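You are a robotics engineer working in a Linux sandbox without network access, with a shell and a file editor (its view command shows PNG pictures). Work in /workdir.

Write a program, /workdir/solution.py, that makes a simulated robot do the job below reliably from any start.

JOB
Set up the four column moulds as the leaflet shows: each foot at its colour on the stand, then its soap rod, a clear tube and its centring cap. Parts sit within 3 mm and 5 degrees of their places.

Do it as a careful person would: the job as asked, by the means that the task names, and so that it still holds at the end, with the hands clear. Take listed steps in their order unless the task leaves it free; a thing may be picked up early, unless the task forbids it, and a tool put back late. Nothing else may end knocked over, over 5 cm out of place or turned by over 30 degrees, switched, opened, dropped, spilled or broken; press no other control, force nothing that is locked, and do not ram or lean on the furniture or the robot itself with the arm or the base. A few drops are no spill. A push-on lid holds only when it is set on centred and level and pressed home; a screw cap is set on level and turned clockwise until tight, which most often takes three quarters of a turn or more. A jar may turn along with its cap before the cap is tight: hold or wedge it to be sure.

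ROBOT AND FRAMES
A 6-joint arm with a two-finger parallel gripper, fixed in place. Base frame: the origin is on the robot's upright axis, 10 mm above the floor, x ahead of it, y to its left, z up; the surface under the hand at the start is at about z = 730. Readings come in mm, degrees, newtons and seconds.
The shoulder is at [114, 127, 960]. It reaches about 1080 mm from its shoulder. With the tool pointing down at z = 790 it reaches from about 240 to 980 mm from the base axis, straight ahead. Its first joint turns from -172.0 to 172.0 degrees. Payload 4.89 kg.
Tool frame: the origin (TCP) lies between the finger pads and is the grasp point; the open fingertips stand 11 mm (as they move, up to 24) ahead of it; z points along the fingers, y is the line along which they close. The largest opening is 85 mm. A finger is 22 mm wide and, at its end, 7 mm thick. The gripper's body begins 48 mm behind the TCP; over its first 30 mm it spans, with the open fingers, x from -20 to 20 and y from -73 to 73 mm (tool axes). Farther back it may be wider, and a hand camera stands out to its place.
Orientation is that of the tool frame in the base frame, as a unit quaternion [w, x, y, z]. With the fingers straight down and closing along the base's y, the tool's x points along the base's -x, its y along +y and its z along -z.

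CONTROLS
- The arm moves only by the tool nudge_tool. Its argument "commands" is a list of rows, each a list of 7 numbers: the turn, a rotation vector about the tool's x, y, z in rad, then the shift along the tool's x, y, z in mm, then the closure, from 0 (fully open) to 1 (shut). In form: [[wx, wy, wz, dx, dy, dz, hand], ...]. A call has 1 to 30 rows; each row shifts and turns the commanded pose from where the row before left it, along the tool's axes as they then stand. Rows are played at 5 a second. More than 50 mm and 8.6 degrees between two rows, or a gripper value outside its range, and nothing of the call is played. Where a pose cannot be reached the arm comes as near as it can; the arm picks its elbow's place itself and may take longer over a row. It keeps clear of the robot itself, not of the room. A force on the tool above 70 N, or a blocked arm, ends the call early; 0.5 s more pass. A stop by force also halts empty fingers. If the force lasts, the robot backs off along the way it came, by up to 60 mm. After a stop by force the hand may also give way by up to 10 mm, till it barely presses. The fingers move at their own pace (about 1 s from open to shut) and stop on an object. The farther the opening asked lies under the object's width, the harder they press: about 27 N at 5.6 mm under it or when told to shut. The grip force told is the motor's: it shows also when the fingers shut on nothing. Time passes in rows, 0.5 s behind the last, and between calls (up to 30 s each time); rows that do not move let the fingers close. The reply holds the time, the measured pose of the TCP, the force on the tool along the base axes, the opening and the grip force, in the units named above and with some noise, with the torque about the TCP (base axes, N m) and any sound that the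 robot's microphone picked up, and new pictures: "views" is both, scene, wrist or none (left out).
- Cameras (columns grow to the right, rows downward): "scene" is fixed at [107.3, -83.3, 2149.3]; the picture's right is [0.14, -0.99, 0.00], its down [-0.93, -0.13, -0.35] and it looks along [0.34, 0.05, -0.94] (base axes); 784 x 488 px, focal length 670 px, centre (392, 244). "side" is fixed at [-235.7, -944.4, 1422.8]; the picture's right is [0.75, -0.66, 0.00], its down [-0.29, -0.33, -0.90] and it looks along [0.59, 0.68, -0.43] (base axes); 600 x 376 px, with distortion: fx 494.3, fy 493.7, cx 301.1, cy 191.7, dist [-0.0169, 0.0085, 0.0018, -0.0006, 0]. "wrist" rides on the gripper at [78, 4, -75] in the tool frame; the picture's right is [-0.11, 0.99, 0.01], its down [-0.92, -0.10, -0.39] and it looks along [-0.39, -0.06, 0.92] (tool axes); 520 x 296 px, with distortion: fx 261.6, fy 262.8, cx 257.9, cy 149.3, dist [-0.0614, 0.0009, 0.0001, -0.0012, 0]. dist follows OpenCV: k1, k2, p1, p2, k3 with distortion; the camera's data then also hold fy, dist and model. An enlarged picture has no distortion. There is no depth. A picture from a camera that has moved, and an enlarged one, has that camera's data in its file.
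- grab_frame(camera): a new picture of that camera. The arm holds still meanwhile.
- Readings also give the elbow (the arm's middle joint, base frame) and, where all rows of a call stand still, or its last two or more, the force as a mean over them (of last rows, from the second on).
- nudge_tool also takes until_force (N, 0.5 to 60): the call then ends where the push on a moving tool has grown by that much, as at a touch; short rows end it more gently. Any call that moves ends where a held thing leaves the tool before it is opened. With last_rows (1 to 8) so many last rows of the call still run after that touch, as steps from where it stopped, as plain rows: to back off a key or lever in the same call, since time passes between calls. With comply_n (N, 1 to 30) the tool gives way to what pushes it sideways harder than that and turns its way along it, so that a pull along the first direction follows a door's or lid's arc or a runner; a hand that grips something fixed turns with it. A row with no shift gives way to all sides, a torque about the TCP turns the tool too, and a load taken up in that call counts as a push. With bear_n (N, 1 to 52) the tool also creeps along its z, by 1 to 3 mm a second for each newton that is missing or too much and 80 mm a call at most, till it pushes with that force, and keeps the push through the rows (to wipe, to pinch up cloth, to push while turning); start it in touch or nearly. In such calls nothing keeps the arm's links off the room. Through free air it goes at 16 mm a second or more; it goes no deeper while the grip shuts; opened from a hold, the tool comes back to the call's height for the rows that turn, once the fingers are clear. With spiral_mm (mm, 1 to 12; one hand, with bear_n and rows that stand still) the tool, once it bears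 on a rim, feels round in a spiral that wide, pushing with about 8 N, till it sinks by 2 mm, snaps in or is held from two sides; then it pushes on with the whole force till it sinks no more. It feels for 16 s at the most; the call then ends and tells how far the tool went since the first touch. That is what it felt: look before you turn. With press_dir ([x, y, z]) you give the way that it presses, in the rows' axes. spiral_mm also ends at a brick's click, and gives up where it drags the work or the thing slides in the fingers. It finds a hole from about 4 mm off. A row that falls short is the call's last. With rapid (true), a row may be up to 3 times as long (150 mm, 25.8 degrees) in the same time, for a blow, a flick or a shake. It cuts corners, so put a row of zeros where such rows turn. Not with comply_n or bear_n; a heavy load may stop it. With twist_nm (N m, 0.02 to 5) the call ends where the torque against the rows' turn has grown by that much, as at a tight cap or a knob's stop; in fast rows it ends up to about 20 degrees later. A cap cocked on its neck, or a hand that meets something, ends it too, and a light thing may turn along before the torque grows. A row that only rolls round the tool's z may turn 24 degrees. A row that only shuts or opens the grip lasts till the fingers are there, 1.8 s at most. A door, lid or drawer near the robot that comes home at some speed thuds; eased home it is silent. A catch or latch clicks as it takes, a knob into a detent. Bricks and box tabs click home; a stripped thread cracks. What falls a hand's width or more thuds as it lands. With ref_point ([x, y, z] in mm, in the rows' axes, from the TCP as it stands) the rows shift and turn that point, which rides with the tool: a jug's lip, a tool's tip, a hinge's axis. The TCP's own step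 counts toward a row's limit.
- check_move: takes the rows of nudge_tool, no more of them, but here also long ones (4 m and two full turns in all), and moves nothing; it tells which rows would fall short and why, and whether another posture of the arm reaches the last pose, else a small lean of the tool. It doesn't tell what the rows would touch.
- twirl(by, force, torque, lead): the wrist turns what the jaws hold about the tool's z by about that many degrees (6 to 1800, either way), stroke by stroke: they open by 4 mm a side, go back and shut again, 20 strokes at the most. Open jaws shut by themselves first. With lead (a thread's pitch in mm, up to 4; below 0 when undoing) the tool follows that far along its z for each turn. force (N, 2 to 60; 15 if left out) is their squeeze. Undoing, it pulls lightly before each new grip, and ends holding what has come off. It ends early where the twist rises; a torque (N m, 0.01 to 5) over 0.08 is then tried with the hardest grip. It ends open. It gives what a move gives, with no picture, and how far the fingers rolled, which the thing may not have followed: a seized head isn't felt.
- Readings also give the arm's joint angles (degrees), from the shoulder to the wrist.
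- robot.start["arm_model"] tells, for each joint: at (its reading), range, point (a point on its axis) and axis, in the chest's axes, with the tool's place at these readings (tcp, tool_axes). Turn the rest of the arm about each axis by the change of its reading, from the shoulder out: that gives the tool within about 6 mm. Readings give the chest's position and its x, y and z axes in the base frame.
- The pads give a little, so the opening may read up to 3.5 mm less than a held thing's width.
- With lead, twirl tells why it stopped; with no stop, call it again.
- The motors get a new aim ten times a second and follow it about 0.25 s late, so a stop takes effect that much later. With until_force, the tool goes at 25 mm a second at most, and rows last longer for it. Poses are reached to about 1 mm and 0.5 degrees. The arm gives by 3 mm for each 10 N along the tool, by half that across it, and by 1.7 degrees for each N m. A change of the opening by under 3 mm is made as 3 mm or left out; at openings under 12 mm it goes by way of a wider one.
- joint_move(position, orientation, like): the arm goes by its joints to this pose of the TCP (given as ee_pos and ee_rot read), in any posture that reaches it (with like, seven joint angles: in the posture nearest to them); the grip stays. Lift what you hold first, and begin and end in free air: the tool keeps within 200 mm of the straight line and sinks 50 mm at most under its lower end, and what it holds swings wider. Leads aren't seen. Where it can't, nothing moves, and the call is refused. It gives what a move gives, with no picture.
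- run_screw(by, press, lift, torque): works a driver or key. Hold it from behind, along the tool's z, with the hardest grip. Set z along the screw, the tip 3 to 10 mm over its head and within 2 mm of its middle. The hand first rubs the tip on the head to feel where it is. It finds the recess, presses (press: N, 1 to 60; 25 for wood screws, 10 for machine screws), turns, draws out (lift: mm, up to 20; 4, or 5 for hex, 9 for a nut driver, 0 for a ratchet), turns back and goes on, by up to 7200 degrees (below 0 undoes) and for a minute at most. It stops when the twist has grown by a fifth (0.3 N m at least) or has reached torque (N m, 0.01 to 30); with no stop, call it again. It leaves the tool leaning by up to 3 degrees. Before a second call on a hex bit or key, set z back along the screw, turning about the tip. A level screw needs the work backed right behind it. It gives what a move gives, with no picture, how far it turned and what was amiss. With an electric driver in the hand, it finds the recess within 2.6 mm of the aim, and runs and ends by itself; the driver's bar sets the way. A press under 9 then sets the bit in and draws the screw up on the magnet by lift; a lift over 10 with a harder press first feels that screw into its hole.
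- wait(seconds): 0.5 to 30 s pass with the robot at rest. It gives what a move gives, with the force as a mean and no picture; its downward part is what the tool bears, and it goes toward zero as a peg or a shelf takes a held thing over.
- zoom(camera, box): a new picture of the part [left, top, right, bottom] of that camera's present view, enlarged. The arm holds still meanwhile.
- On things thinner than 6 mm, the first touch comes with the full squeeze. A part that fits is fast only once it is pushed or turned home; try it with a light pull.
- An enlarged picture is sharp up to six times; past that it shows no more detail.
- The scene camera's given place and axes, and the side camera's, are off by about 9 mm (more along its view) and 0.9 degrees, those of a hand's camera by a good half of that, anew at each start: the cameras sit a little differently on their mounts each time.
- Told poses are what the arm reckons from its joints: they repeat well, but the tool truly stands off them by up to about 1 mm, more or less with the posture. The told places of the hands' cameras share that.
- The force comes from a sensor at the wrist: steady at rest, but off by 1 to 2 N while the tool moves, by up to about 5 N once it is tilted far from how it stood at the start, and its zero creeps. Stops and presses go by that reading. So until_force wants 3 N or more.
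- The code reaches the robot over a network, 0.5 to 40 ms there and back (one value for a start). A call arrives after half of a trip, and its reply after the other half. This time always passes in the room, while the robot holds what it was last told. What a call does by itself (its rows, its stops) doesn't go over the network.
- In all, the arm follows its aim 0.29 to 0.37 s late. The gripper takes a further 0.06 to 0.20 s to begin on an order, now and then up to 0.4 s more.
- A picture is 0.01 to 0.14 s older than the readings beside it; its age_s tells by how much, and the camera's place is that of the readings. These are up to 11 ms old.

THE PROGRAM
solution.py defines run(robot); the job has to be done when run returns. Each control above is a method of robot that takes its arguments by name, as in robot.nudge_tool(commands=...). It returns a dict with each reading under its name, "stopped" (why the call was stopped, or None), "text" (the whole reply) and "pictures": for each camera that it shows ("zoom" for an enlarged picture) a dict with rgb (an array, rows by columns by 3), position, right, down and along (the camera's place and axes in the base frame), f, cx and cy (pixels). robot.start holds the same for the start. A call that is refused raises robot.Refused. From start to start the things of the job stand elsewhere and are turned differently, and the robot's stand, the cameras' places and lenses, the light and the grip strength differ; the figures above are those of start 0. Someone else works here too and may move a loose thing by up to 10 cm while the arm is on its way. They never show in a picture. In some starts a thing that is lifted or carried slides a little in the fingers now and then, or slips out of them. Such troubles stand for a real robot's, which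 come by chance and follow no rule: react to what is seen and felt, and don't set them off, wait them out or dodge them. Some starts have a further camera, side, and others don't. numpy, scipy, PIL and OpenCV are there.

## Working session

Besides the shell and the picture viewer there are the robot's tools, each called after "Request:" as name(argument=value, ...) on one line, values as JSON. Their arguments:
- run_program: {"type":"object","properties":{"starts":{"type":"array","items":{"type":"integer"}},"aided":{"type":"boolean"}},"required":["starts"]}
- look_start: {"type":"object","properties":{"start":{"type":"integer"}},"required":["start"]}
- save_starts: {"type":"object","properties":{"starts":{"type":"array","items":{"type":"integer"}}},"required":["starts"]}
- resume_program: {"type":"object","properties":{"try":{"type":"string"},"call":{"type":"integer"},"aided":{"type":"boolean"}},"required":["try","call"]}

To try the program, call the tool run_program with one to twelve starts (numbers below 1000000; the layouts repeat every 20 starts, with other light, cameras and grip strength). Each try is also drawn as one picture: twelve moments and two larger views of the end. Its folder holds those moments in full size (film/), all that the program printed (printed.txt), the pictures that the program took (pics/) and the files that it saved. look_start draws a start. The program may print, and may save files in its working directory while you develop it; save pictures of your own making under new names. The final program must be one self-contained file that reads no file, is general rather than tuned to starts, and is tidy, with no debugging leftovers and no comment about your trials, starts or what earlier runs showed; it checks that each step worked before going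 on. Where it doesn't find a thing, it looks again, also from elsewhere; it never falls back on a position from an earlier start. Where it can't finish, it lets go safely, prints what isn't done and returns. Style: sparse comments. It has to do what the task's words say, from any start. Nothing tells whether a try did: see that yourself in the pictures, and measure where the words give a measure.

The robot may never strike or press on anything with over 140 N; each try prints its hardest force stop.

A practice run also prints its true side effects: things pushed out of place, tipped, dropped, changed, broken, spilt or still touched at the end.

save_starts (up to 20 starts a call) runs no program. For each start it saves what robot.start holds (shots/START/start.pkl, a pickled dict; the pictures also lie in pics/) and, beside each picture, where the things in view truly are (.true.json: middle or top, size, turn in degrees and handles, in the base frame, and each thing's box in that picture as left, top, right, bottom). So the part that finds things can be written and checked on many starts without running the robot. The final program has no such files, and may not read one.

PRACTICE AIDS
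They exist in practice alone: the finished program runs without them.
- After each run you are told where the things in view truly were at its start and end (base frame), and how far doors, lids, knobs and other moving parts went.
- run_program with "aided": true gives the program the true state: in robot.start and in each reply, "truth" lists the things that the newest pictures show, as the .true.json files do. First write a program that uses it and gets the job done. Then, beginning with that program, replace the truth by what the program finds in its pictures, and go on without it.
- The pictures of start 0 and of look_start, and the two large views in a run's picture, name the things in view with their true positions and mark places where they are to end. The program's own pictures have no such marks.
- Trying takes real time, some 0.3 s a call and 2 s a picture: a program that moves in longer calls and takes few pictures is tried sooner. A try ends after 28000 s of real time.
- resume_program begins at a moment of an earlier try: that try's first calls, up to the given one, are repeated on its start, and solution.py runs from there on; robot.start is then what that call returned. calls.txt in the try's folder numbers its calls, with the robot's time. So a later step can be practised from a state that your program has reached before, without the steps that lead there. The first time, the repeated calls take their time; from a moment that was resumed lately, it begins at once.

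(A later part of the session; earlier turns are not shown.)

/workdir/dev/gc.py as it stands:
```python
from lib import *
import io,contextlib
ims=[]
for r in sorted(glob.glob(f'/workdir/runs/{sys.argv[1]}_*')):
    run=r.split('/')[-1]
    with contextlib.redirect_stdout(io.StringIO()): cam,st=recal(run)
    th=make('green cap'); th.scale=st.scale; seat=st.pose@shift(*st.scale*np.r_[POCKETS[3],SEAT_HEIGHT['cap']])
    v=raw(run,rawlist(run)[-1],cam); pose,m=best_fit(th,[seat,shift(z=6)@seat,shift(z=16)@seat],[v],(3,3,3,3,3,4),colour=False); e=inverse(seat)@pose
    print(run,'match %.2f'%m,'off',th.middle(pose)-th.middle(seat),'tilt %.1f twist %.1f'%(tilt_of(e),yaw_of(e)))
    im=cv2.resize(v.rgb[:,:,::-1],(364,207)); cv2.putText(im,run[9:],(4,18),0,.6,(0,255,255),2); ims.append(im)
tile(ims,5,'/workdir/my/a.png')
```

View /workdir/my/a.png

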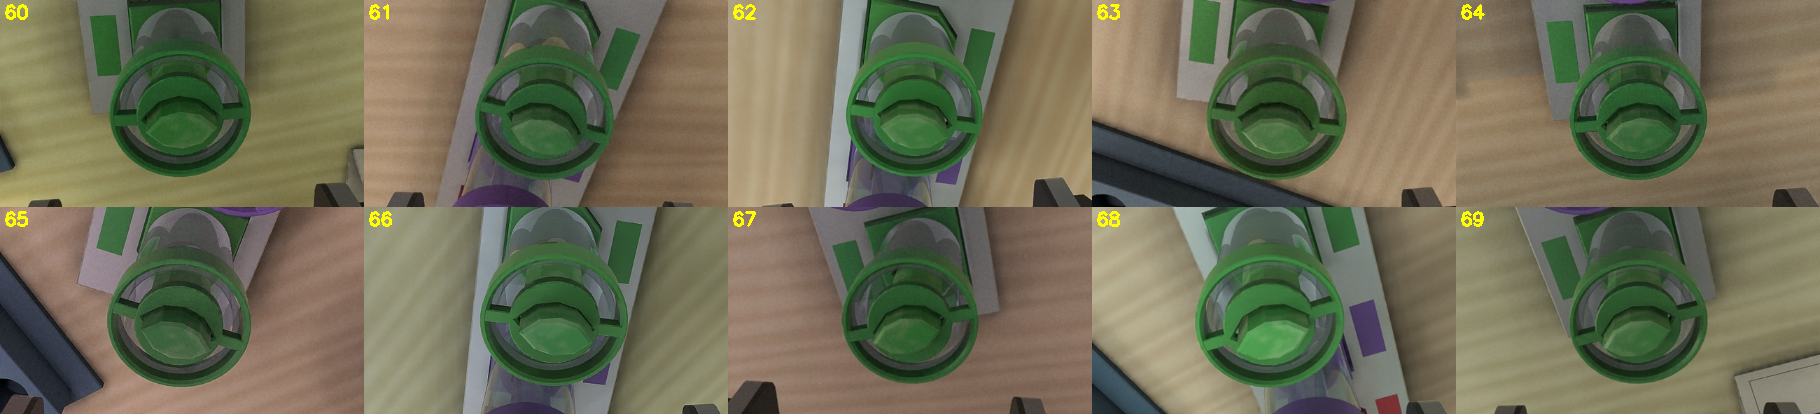

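Request:
run_program(starts=[70,71,72,73,74,75,76,77,78,79])

```text
start 70: the program ran to its end; ended at 775 s after 448 calls; force stops 0; side effects: none; picture: runs/023_start70/film.png
truly, at the start (base frame, mm): column mould stand middle [612.0, -137.0, 753.0], turned -6.0 degrees; yellow mould foot middle [572.0, 97.0, 767.0], turned 97.0 degrees; yellow soap star rod middle [532.0, -359.0, 805.0], turned -134.0 degrees; clear mould tube middle [459.0, -465.0, 794.0], turned -2.0 degrees; yellow centring cap middle [478.0, 150.0, 759.0], turned 105.0 degrees; red mould foot middle [482.0, 56.0, 767.0], turned -20.0 degrees; red soap heart rod middle [687.0, -354.0, 805.0], turned -38.0 degrees; clear mould tube middle [548.0, -481.0, 794.0], turned -7.0 degrees; red centring cap middle [747.0, 229.0, 759.0], turned 2.0 degrees; purple mould foot middle [773.0, 110.0, 767.0], turned -39.0 degrees; purple soap hexagon rod middle [454.0, -362.0, 805.0], turned -68.0 degrees; clear mould tube middle [617.0, -464.0, 794.0], turned -68.0 degrees; purple centring cap middle [567.0, 184.0, 759.0], turned -64.0 degrees; green mould foot middle [652.0, 131.0, 767.0], turned -155.0 degrees; green soap leaf rod middle [610.0, -356.0, 805.0], turned 43.0 degrees; clear mould tube middle [695.0, -457.0, 794.0], turned 17.0 degrees
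truly, at the end (base frame, mm): column mould stand middle [612.0, -137.0, 753.0], turned -6.0 degrees; yellow mould foot middle [500.0, -118.0, 772.0], turned -6.0 degrees; yellow soap star rod middle [500.0, -119.0, 827.0], turned -150.0 degrees; clear mould tube middle [499.0, -119.0, 818.0], turned 12.0 degrees; yellow centring cap middle [499.0, -118.0, 860.0], turned 66.0 degrees; red mould foot middle [575.0, -125.0, 772.0], turned -6.0 degrees; red soap heart rod middle [575.0, -126.0, 827.0], turned -6.0 degrees; clear mould tube middle [651.0, -132.0, 818.0], turned 35.0 degrees; red centring cap middle [574.0, -125.0, 860.0], turned -6.0 degrees; purple mould foot middle [651.0, -133.0, 772.0], turned -6.0 degrees; purple soap hexagon rod middle [650.0, -133.0, 827.0], turned -5.0 degrees; clear mould tube middle [575.0, -125.0, 818.0], turned -99.0 degrees; purple centring cap middle [650.0, -133.0, 860.0], turned -66.0 degrees; green mould foot middle [725.0, -140.0, 772.0], turned -6.0 degrees; green soap leaf rod middle [725.0, -140.0, 827.0], turned -6.0 degrees; clear mould tube middle [726.0, -140.0, 818.0], turned 39.0 degrees
purple column: the tube is no longer where it was
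All four moulds are set up.

start 71: the program ran to its end; ended at 769 s after 431 calls; force stops 0; side effects: none; picture: runs/023_start71/film.png
truly, at the start (base frame, mm): column mould stand middle [663.0, -128.0, 743.0], turned 60.0 degrees; yellow mould foot middle [733.0, 135.0, 757.0], turned 52.0 degrees; yellow soap star rod middle [569.0, -364.0, 796.0], turned -168.0 degrees; clear mould tube middle [462.0, -432.0, 785.0], turned 76.0 degrees; yellow centring cap middle [460.0, 238.0, 748.0], turned -75.0 degrees; red mould foot middle [463.0, 104.0, 757.0], turned -144.0 degrees; red soap heart rod middle [724.0, -399.0, 796.0], turned -21.0 degrees; clear mould tube middle [545.0, -462.0, 785.0], turned -141.0 degrees; red centring cap middle [634.0, 229.0, 748.0], turned -129.0 degrees; purple mould foot middle [642.0, 125.0, 757.0], turned 31.0 degrees; purple soap hexagon rod middle [494.0, -348.0, 796.0], turned 142.0 degrees; clear mould tube middle [609.0, -476.0, 785.0], turned -25.0 degrees; purple centring cap middle [513.0, 189.0, 748.0], turned -115.0 degrees; green mould foot middle [556.0, 115.0, 757.0], turned -89.0 degrees; green soap leaf rod middle [647.0, -381.0, 796.0], turned 123.0 degrees; clear mould tube middle [700.0, -477.0, 785.0], turned -123.0 degrees
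truly, at the end (base frame, mm): column mould stand middle [663.0, -128.0, 743.0], turned 60.0 degrees; yellow mould foot middle [599.0, -222.0, 762.0], turned 60.0 degrees; yellow soap star rod middle [600.0, -223.0, 818.0], turned -156.0 degrees; clear mould tube middle [714.0, -26.0, 809.0], turned -180.0 degrees; yellow centring cap middle [599.0, -222.0, 851.0], turned -12.0 degrees; red mould foot middle [637.0, -157.0, 762.0], turned 60.0 degrees; red soap heart rod middle [638.0, -158.0, 818.0], turned 60.0 degrees; clear mould tube middle [599.0, -222.0, 809.0], turned 153.0 degrees; red centring cap middle [637.0, -157.0, 851.0], turned 59.0 degrees; purple mould foot middle [676.0, -91.0, 762.0], turned 60.0 degrees; purple soap hexagon rod middle [675.0, -91.0, 818.0], turned -120.0 degrees; clear mould tube middle [637.0, -157.0, 809.0], turned 61.0 degrees; purple centring cap middle [675.0, -91.0, 851.0], turned -60.0 degrees; green mould foot middle [714.0, -26.0, 762.0], turned 59.0 degrees; green soap leaf rod middle [715.0, -26.0, 818.0], turned 60.0 degrees; clear mould tube middle [675.0, -91.0, 809.0], turned -32.0 degrees
All four moulds are set up.

start 72: the program ran to its end; ended at 813 s after 454 calls; force stops 0; side effects: none; picture: runs/023_start72/film.png
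truly, at the start (base frame, mm): column mould stand middle [627.0, -100.0, 760.0], turned 10.0 degrees; yellow mould foot middle [671.0, 176.0, 775.0], turned 167.0 degrees; yellow soap star rod middle [560.0, -299.0, 815.0], turned -128.0 degrees; clear mould tube middle [505.0, -360.0, 803.0], turned -140.0 degrees; yellow centring cap middle [525.0, 324.0, 766.0], turned 178.0 degrees; red mould foot middle [520.0, 182.0, 774.0], turned -165.0 degrees; red soap heart rod middle [717.0, -269.0, 815.0], turned -29.0 degrees; clear mould tube middle [571.0, -419.0, 803.0], turned -60.0 degrees; red centring cap middle [786.0, 289.0, 766.0], turned -27.0 degrees; purple mould foot middle [768.0, 61.0, 767.0], turned -147.0 degrees; purple soap hexagon rod middle [482.0, -313.0, 815.0], turned -22.0 degrees; clear mould tube middle [688.0, -464.0, 795.0], turned -144.0 degrees; purple centring cap middle [630.0, 297.0, 766.0], turned 105.0 degrees; green mould foot middle [598.0, 224.0, 775.0], turned 62.0 degrees; green soap leaf rod middle [639.0, -283.0, 815.0], turned 177.0 degrees; clear mould tube middle [744.0, -333.0, 803.0], turned -88.0 degrees
truly, at the end (base frame, mm): column mould stand middle [627.0, -100.0, 760.0], turned 10.0 degrees; yellow mould foot middle [511.0, -112.0, 780.0], turned 10.0 degrees; yellow soap star rod middle [511.0, -114.0, 837.0], turned 154.0 degrees; clear mould tube middle [511.0, -113.0, 828.0], turned -115.0 degrees; yellow centring cap middle [511.0, -113.0, 871.0], turned 153.0 degrees; red mould foot middle [588.0, -99.0, 780.0], turned 10.0 degrees; red soap heart rod middle [588.0, -99.0, 837.0], turned 10.0 degrees; clear mould tube middle [741.0, -72.0, 828.0], turned -48.0 degrees; red centring cap middle [587.0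, -99.0, 871.0], turned 10.0 degrees; purple mould foot middle [664.0, -84.0, 780.0], turned 10.0 degrees; purple soap hexagon rod middle [664.0, -84.0, 837.0], turned 71.0 degrees; clear mould tube middle [664.0, -85.0, 828.0], turned -101.0 degrees; purple centring cap middle [664.0, -84.0, 871.0], turned 130.0 degrees; green mould foot middle [741.0, -71.0, 780.0], turned 10.0 degrees; green soap leaf rod middle [741.0, -72.0, 837.0], turned -170.0 degrees; clear mould tube middle [588.0, -99.0, 828.0], turned -57.0 degrees
purple column: the tube left the fingers
All four moulds are set up.

start 73: the program ran to its end; ended at 683 s after 414 calls; force stops 0; side effects: none; picture: runs/023_start73/film.png
truly, at the start (base frame, mm): column mould stand middle [562.0, -114.0, 759.0], turned -30.0 degrees; yellow mould foot middle [493.0, 102.0, 774.0], turned -176.0 degrees; yellow soap star rod middle [479.0, -386.0, 813.0], turned 3.0 degrees; clear mould tube middle [418.0, -482.0, 801.0], turned -171.0 degrees; yellow centring cap middle [475.0, 186.0, 765.0], turned 161.0 degrees; red mould foot middle [397.0, 98.0, 774.0], turned -3.0 degrees; red soap heart rod middle [635.0, -373.0, 813.0], turned -34.0 degrees; clear mould tube middle [484.0, -456.0, 801.0], turned 37.0 degrees; red centring cap middle [700.0, 229.0, 761.0], turned -51.0 degrees; purple mould foot middle [643.0, 86.0, 774.0], turned -67.0 degrees; purple soap hexagon rod middle [400.0, -396.0, 813.0], turned 166.0 degrees; clear mould tube middle [589.0, -498.0, 801.0], turned 105.0 degrees; purple centring cap middle [402.0, 215.0, 765.0], turned 13.0 degrees; green mould foot middle [568.0, 94.0, 774.0], turned 27.0 degrees; green soap leaf rod middle [557.0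, -380.0, 813.0], turned 65.0 degrees; clear mould tube middle [750.0, -465.0, 793.0], turned 162.0 degrees
truly, at the end (base frame, mm): column mould stand middle [562.0, -114.0, 759.0], turned -30.0 degrees; yellow mould foot middle [466.0, -50.0, 779.0], turned -30.0 degrees; yellow soap star rod middle [465.0, -49.0, 835.0], turned 42.0 degrees; clear mould tube middle [532.0, -88.0, 826.0], turned -136.0 degrees; yellow centring cap middle [466.0, -49.0, 868.0], turned 114.0 degrees; red mould foot middle [532.0, -88.0, 779.0], turned -30.0 degrees; red soap heart rod middle [532.0, -88.0, 835.0], turned -30.0 degrees; clear mould tube middle [466.0, -49.0, 826.0], turned 17.0 degrees; red centring cap middle [532.0, -87.0, 868.0], turned -29.0 degrees; purple mould foot middle [599.0, -126.0, 779.0], turned -30.0 degrees; purple soap hexagon rod middle [599.0, -126.0, 835.0], turned -150.0 degrees; clear mould tube middle [666.0, -164.0, 826.0], turned 148.0 degrees; purple centring cap middle [598.0, -126.0, 868.0], turned -30.0 degrees; green mould foot middle [666.0, -164.0, 779.0], turned -30.0 degrees; green soap leaf rod middle [665.0, -164.0, 835.0], turned 150.0 degrees; clear mould tube middle [599.0, -126.0, 826.0], turned 175.0 degrees
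All four moulds are set up.

start 74: the program ran to its end; ended at 709 s after 432 calls; force stops 0; side effects: none; picture: runs/023_start74/film.png
truly, at the start (base frame, mm): column mould stand middle [555.0, 2.0, 743.0], turned -92.0 degrees; yellow mould foot middle [545.0, 295.0, 757.0], turned 169.0 degrees; yellow soap star rod middle [490.0, -237.0, 797.0], turned -115.0 degrees; clear mould tube middle [419.0, -355.0, 785.0], turned -8.0 degrees; yellow centring cap middle [347.0, 418.0, 749.0], turned 29.0 degrees; red mould foot middle [634.0, 262.0, 757.0], turned -61.0 degrees; red soap heart rod middle [646.0, -255.0, 797.0], turned -46.0 degrees; clear mould tube middle [478.0, -304.0, 785.0], turned 0.0 degrees; red centring cap middle [668.0, 388.0, 748.0], turned 22.0 degrees; purple mould foot middle [378.0, 296.0, 757.0], turned -84.0 degrees; purple soap hexagon rod middle [410.0, -228.0, 797.0], turned 139.0 degrees; clear mould tube middle [579.0, -374.0, 785.0], turned -170.0 degrees; purple centring cap middle [468.0, 388.0, 749.0], turned -88.0 degrees; green mould foot middle [451.0, 309.0, 757.0], turned 90.0 degrees; green soap leaf rod middle [568.0, -246.0, 797.0], turned -173.0 degrees; clear mould tube middle [836.0, -196.0, 777.0], turned 180.0 degrees
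truly, at the end (base frame, mm): column mould stand middle [555.0, 2.0, 743.0], turned -92.0 degrees; yellow mould foot middle [567.0, 117.0, 762.0], turned -92.0 degrees; yellow soap star rod middle [568.0, 118.0, 818.0], turned -20.0 degrees; clear mould tube middle [559.0, -114.0, 809.0], turned -27.0 degrees; yellow centring cap middle [567.0, 117.0, 852.0], turned 52.0 degrees; red mould foot middle [565.0, 40.0, 762.0], turned -92.0 degrees; red soap heart rod middle [564.0, 40.0, 818.0], turned -92.0 degrees; clear mould tube middle [565.0, 40.0, 809.0], turned -102.0 degrees; red centring cap middle [565.0, 39.0, 852.0], turned -92.0 degrees; purple mould foot middle [562.0, -37.0, 762.0], turned -92.0 degrees; purple soap hexagon rod middle [561.0, -37.0, 818.0], turned 88.0 degrees; clear mould tube middle [562.0, -37.0, 809.0], turned 155.0 degrees; purple centring cap middle [561.0, -37.0, 852.0], turned 148.0 degrees; green mould foot middle [558.0, -114.0, 762.0], turned -92.0 degrees; green soap leaf rod middle [559.0, -114.0, 818.0], turned -92.0 degrees; clear mould tube middle [566.0, 116.0, 809.0], turned -101.0 degrees
All four moulds are set up.

start 75: the program ran to its end; ended at 744 s after 422 calls; force stops 0; side effects: none; picture: runs/023_start75/film.png
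truly, at the start (base frame, mm): column mould stand middle [490.0, -258.0, 754.0], turned 167.0 degrees; yellow mould foot middle [536.0, 22.0, 768.0], turned 84.0 degrees; yellow soap star rod middle [435.0, -419.0, 806.0], turned -39.0 degrees; clear mould tube middle [333.0, -490.0, 795.0], turned 138.0 degrees; yellow centring cap middle [532.0, 122.0, 759.0], turned 7.0 degrees; red mould foot middle [622.0, 21.0, 768.0], turned -165.0 degrees; red soap heart rod middle [585.0, -436.0, 806.0], turned -37.0 degrees; clear mould tube middle [415.0, -515.0, 795.0], turned -78.0 degrees; red centring cap middle [622.0, 131.0, 759.0], turned -144.0 degrees; purple mould foot middle [362.0, 96.0, 768.0], turned 160.0 degrees; purple soap hexagon rod middle [358.0, -412.0, 806.0], turned -26.0 degrees; clear mould tube middle [477.0, -500.0, 795.0], turned -146.0 degrees; purple centring cap middle [387.0, 159.0, 759.0], turned 108.0 degrees; green mould foot middle [448.0, 45.0, 768.0], turned 172.0 degrees; green soap leaf rod middle [509.0, -427.0, 806.0], turned -66.0 degrees; clear mould tube middle [558.0, -541.0, 795.0], turned -1.0 degrees
truly, at the end (base frame, mm): column mould stand middle [490.0, -258.0, 754.0], turned 167.0 degrees; yellow mould foot middle [597.0, -291.0, 773.0], turned 167.0 degrees; yellow soap star rod middle [598.0, -290.0, 827.0], turned -49.0 degrees; clear mould tube middle [451.0, -257.0, 818.0], turned -166.0 degrees; yellow centring cap middle [597.0, -291.0, 859.0], turned 23.0 degrees; red mould foot middle [524.0, -274.0, 773.0], turned 167.0 degrees; red soap heart rod middle [523.0, -273.0, 827.0], turned 167.0 degrees; clear mould tube middle [523.0, -274.0, 818.0], turned -64.0 degrees; red centring cap middle [523.0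, -273.0, 859.0], turned 167.0 degrees; purple mould foot middle [452.0, -257.0, 773.0], turned 167.0 degrees; purple soap hexagon rod middle [451.0, -257.0, 827.0], turned 47.0 degrees; clear mould tube middle [596.0, -291.0, 818.0], turned 154.0 degrees; purple centring cap middle [451.0, -257.0, 859.0], turned 47.0 degrees; green mould foot middle [380.0, -240.0, 773.0], turned 167.0 degrees; green soap leaf rod middle [380.0, -240.0, 827.0], turned -13.0 degrees; clear mould tube middle [379.0, -240.0, 818.0], turned 35.0 degrees
All four moulds are set up.

start 76: the program ran to its end; ended at 757 s after 432 calls; force stops 0; side effects: none; picture: runs/023_start76/film.png
truly, at the start (base frame, mm): column mould stand middle [587.0, -134.0, 740.0], turned -69.0 degrees; yellow mould foot middle [544.0, 94.0, 754.0], turned 78.0 degrees; yellow soap star rod middle [579.0, -385.0, 791.0], turned -58.0 degrees; clear mould tube middle [458.0, -429.0, 780.0], turned -57.0 degrees; yellow centring cap middle [476.0, 252.0, 743.0], turned 105.0 degrees; red mould foot middle [475.0, 114.0, 754.0], turned 32.0 degrees; red soap heart rod middle [714.0, -439.0, 791.0], turned -80.0 degrees; clear mould tube middle [537.0, -487.0, 780.0], turned -93.0 degrees; red centring cap middle [565.0, 170.0, 746.0], turned -179.0 degrees; purple mould foot middle [785.0, 69.0, 746.0], turned 142.0 degrees; purple soap hexagon rod middle [508.0, -358.0, 791.0], turned 145.0 degrees; clear mould tube middle [603.0, -499.0, 780.0], turned -4.0 degrees; purple centring cap middle [652.0, 182.0, 746.0], turned -100.0 degrees; green mould foot middle [628.0, 108.0, 754.0], turned -139.0 degrees; green soap leaf rod middle [646.0, -412.0, 791.0], turned -7.0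 degrees; clear mould tube middle [892.0, -419.0, 772.0], turned -58.0 degrees
truly, at the end (base frame, mm): column mould stand middle [587.0, -134.0, 740.0], turned -69.0 degrees; yellow mould foot middle [556.0, -31.0, 758.0], turned -69.0 degrees; yellow soap star rod middle [556.0, -30.0, 811.0], turned 3.0 degrees; clear mould tube middle [556.0, -30.0, 803.0], turned -34.0 degrees; yellow centring cap middle [557.0, -30.0, 843.0], turned 3.0 degrees; red mould foot middle [582.0, -98.0, 758.0], turned -69.0 degrees; red soap heart rod middle [582.0, -98.0, 811.0], turned -69.0 degrees; clear mould tube middle [582.0, -98.0, 803.0], turned -129.0 degrees; red centring cap middle [583.0, -98.0, 843.0], turned -70.0 degrees; purple mould foot middle [608.0, -166.0, 758.0], turned -69.0 degrees; purple soap hexagon rod middle [608.0, -166.0, 811.0], turned 111.0 degrees; clear mould tube middle [607.0, -167.0, 803.0], turned -9.0 degrees; purple centring cap middle [608.0, -166.0, 843.0], turned -129.0 degrees; green mould foot middle [634.0, -234.0, 758.0], turned -69.0 degrees; green soap leaf rod middle [635.0, -234.0, 811.0], turned 111.0 degrees; clear mould tube middle [634.0, -233.0, 803.0], turned -93.0 degrees
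All four moulds are set up.

start 77: the program ran to its end; ended at 750 s after 436 calls; force stops 0; side effects: none; picture: runs/023_start77/film.png
truly, at the start (base frame, mm): column mould stand middle [632.0, -145.0, 749.0], turned 100.0 degrees; yellow mould foot middle [632.0, 86.0, 763.0], turned 18.0 degrees; yellow soap star rod middle [589.0, -380.0, 801.0], turned -18.0 degrees; clear mould tube middle [500.0, -432.0, 790.0], turned 173.0 degrees; yellow centring cap middle [602.0, 190.0, 755.0], turned -133.0 degrees; red mould foot middle [708.0, 83.0, 763.0], turned -129.0 degrees; red soap heart rod middle [739.0, -393.0, 801.0], turned -44.0 degrees; clear mould tube middle [558.0, -487.0, 790.0], turned -68.0 degrees; red centring cap middle [800.0, 235.0, 753.0], turned 47.0 degrees; purple mould foot middle [797.0, 118.0, 763.0], turned -136.0 degrees; purple soap hexagon rod middle [511.0, -377.0, 801.0], turned 51.0 degrees; clear mould tube middle [698.0, -518.0, 790.0], turned 65.0 degrees; purple centring cap middle [526.0, 212.0, 755.0], turned -5.0 degrees; green mould foot middle [540.0, 74.0, 763.0], turned 82.0 degrees; green soap leaf rod middle [663.0, -387.0, 801.0], turned 64.0 degrees; clear mould tube middle [760.0, -492.0, 790.0], turned 160.0 degrees
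truly, at the end (base frame, mm): column mould stand middle [632.0, -145.0, 749.0], turned 100.0 degrees; yellow mould foot middle [643.0, -256.0, 768.0], turned 100.0 degrees; yellow soap star rod middle [644.0, -255.0, 822.0], turned -43.0 degrees; clear mould tube middle [643.0, -257.0, 814.0], turned -178.0 degrees; yellow centring cap middle [643.0, -256.0, 855.0], turned 173.0 degrees; red mould foot middle [631.0, -183.0, 768.0], turned 100.0 degrees; red soap heart rod middle [631.0, -183.0, 822.0], turned 100.0 degrees; clear mould tube middle [631.0, -183.0, 814.0], turned -73.0 degrees; red centring cap middle [631.0, -183.0, 855.0], turned 100.0 degrees; purple mould foot middle [618.0, -110.0, 768.0], turned 100.0 degrees; purple soap hexagon rod middle [618.0, -110.0, 822.0], turned 39.0 degrees; clear mould tube middle [605.0, -37.0, 814.0], turned 40.0 degrees; purple centring cap middle [618.0, -109.0, 855.0], turned -80.0 degrees; green mould foot middle [606.0, -36.0, 768.0], turned 99.0 degrees; green soap leaf rod middle [605.0, -36.0, 822.0], turned 100.0 degrees; clear mould tube middle [619.0, -110.0, 814.0], turned 72.0 degrees
All four moulds are set up.

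start 78: the program ran to its end; ended at 744 s after 431 calls; force stops 0; side effects: none; picture: runs/023_start78/film.png
truly, at the start (base frame, mm): column mould stand middle [666.0, -23.0, 756.0], turned -179.0 degrees; yellow mould foot middle [668.0, 217.0, 769.0], turned -169.0 degrees; yellow soap star rod middle [626.0, -236.0, 807.0], turned -119.0 degrees; clear mould tube middle [539.0, -326.0, 796.0], turned 158.0 degrees; yellow centring cap middle [694.0, 356.0, 761.0], turned 140.0 degrees; red mould foot middle [468.0, 173.0, 769.0], turned 18.0 degrees; red soap heart rod middle [777.0, -239.0, 807.0], turned -38.0 degrees; clear mould tube middle [628.0, -402.0, 792.0], turned -8.0 degrees; red centring cap middle [546.0, 279.0, 761.0], turned 143.0 degrees; purple mould foot middle [772.0, 158.0, 762.0], turned 162.0 degrees; purple soap hexagon rod middle [550.0, -235.0, 807.0], turned 113.0 degrees; clear mould tube middle [645.0, -307.0, 796.0], turned -102.0 degrees; purple centring cap middle [638.0, 305.0, 761.0], turned 107.0 degrees; green mould foot middle [568.0, 203.0, 769.0], turned -21.0 degrees; green soap leaf rod middle [702.0, -237.0, 807.0], turned 61.0 degrees; clear mould tube middle [729.0, -319.0, 796.0], turned 59.0 degrees
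truly, at the end (base frame, mm): column mould stand middle [666.0, -23.0, 756.0], turned -179.0 degrees; yellow mould foot middle [777.0, -28.0, 774.0], turned -179.0 degrees; yellow soap star rod middle [777.0, -29.0, 828.0], turned -107.0 degrees; clear mould tube middle [629.0, -31.0, 820.0], turned -163.0 degrees; yellow centring cap middle [776.0, -29.0, 860.0], turned 110.0 degrees; red mould foot middle [703.0, -30.0, 774.0], turned -179.0 degrees; red soap heart rod middle [703.0, -30.0, 828.0], turned -179.0 degrees; clear mould tube middle [555.0, -32.0, 820.0], turned 27.0 degrees; red centring cap middle [702.0, -30.0, 860.0], turned -179.0 degrees; purple mould foot middle [629.0, -31.0, 774.0], turned -179.0 degrees; purple soap hexagon rod middle [630.0, -32.0, 828.0], turned -179.0 degrees; clear mould tube middle [702.0, -29.0, 820.0], turned -84.0 degrees; purple centring cap middle [629.0, -31.0, 860.0], turned 61.0 degrees; green mould foot middle [555.0, -32.0, 774.0], turned -179.0 degrees; green soap leaf rod middle [555.0, -32.0, 828.0], turned 2.0 degrees; clear mould tube middle [776.0, -28.0, 820.0], turned 89.0 degrees
yellow column: the yellow foot is no longer where it was
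All four moulds are set up.

start 79: the program ran to its end; ended at 747 s after 415 calls; force stops 0; side effects: none; picture: runs/023_start79/film.png
truly, at the start (base frame, mm): column mould stand middle [590.0, -150.0, 742.0], turned -7.0 degrees; yellow mould foot middle [557.0, 130.0, 756.0], turned 148.0 degrees; yellow soap star rod middle [479.0, -303.0, 794.0], turned -120.0 degrees; clear mould tube middle [361.0, -473.0, 775.0], turned 97.0 degrees; yellow centring cap middle [503.0, 223.0, 748.0], turned -151.0 degrees; red mould foot middle [481.0, 148.0, 756.0], turned 66.0 degrees; red soap heart rod middle [624.0, -349.0, 794.0], turned -57.0 degrees; clear mould tube middle [428.0, -419.0, 782.0], turned 72.0 degrees; red centring cap middle [585.0, 193.0, 748.0], turned 160.0 degrees; purple mould foot middle [655.0, 105.0, 756.0], turned -119.0 degrees; purple soap hexagon rod middle [405.0, -279.0, 794.0], turned 38.0 degrees; clear mould tube middle [498.0, -406.0, 782.0], turned 52.0 degrees; purple centring cap middle [438.0, 245.0, 748.0], turned 163.0 degrees; green mould foot middle [403.0, 174.0, 756.0], turned -20.0 degrees; green soap leaf rod middle [551.0, -325.0, 794.0], turned 96.0 degrees; clear mould tube middle [628.0, -429.0, 782.0], turned -100.0 degrees
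truly, at the end (base frame, mm): column mould stand middle [590.0, -150.0, 742.0], turned -7.0 degrees; yellow mould foot middle [479.0, -130.0, 760.0], turned -6.0 degrees; yellow soap star rod middle [481.0, -130.0, 815.0], turned -78.0 degrees; clear mould tube middle [702.0, -156.0, 806.0], turned 151.0 degrees; yellow centring cap middle [479.0, -130.0, 848.0], turned -150.0 degrees; red mould foot middle [554.0, -139.0, 760.0], turned -6.0 degrees; red soap heart rod middle [554.0, -140.0, 815.0], turned -6.0 degrees; clear mould tube middle [628.0, -148.0, 806.0], turned 161.0 degrees; red centring cap middle [554.0, -139.0, 848.0], turned -6.0 degrees; purple mould foot middle [628.0, -147.0, 760.0], turned -7.0 degrees; purple soap hexagon rod middle [628.0, -148.0, 815.0], turned 113.0 degrees; clear mould tube middle [479.0, -130.0, 806.0], turned 12.0 degrees; purple centring cap middle [628.0, -148.0, 848.0], turned 113.0 degrees; green mould foot middle [702.0, -156.0, 760.0], turned -6.0 degrees; green soap leaf rod middle [703.0, -156.0, 815.0], turned -7.0 degrees; clear mould tube middle [554.0, -139.0, 806.0], turned -74.0 degrees
All four moulds are set up.
```

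```bash
cd /workdir/dev; python3 gc.py 023; cmp ../solution.py ../runs/023_start79/solution.py && cmp ../solution.py ../runs/022_start60/solution.py && echo same; grep -n '#' ../solution.py | grep -v -- '-----'
```

```text
023_start70 match 0.64 off [-0.29 -0.75  0.22] tilt 0.3 twist -0.4
023_start71 match 0.62 off [ 0.42 -0.11 -0.11] tilt 0.1 twist -0.1
023_start72 match 0.59 off [-0.1  -0.1  -0.31] tilt 0.4 twist -0.2
023_start73 match 0.65 off [-0.09  0.12  0.24] tilt 0.1 twist -0.4
023_start74 match 0.65 off [0.82 0.41 0.66] tilt 0.2 twist 0.7
023_start75 match 0.68 off [ 0.04  0.95 -0.17] tilt 0.5 twist -0.4
023_start76 match 0.66 off [0.75 0.08 0.29] tilt 0.4 twist 0.4
023_start77 match 0.61 off [0.52 0.59 0.12] tilt 0.4 twist 0.5
023_start78 match 0.62 off [-0.72  0.54 -0.36] tilt 0.2 twist 0.0
023_start79 match 0.63 off [ 0.8  -0.93  0.36] tilt 0.1 twist 0.0
same
303:# Each colour's range of directions in the plane of tints, and the distance from which on it counts.
544:    # A clear tube makes a light ground darker and greener, and a dark one less blue.
547:    # Straight edges of all sorts resemble a lying tube, so it counts for less.
1178:        # The floor between the robot and the table would count as tall, since it shows no grain.
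1303:# How far over its seat a part first meets what it goes into or onto, and where it is sighted before.
```

View /workdir/my/a.png

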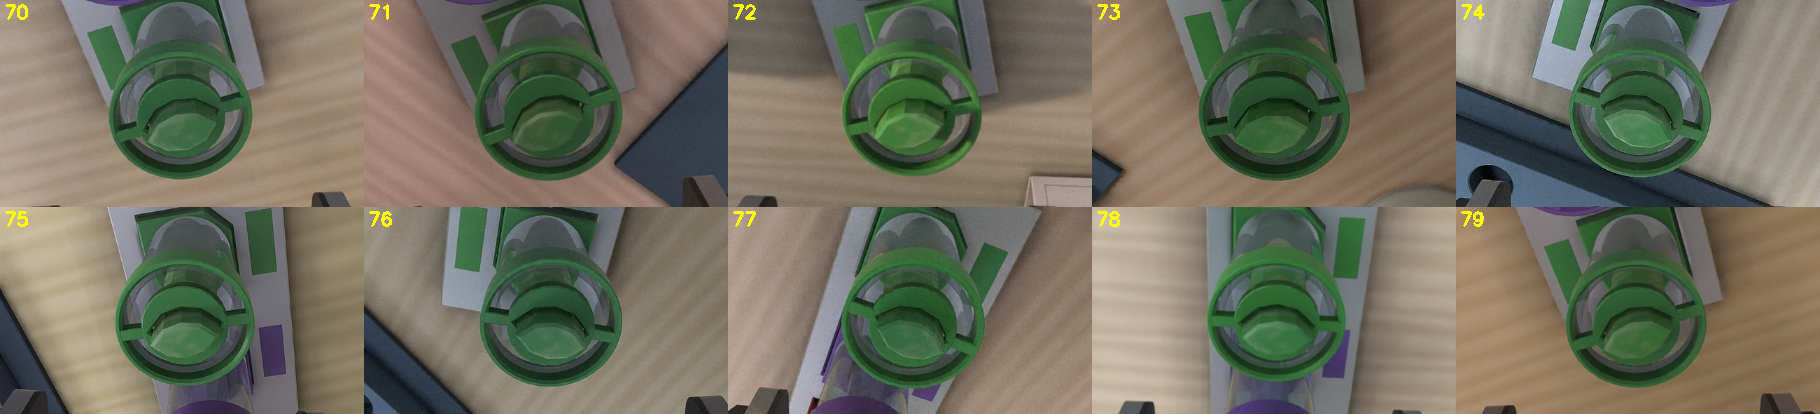

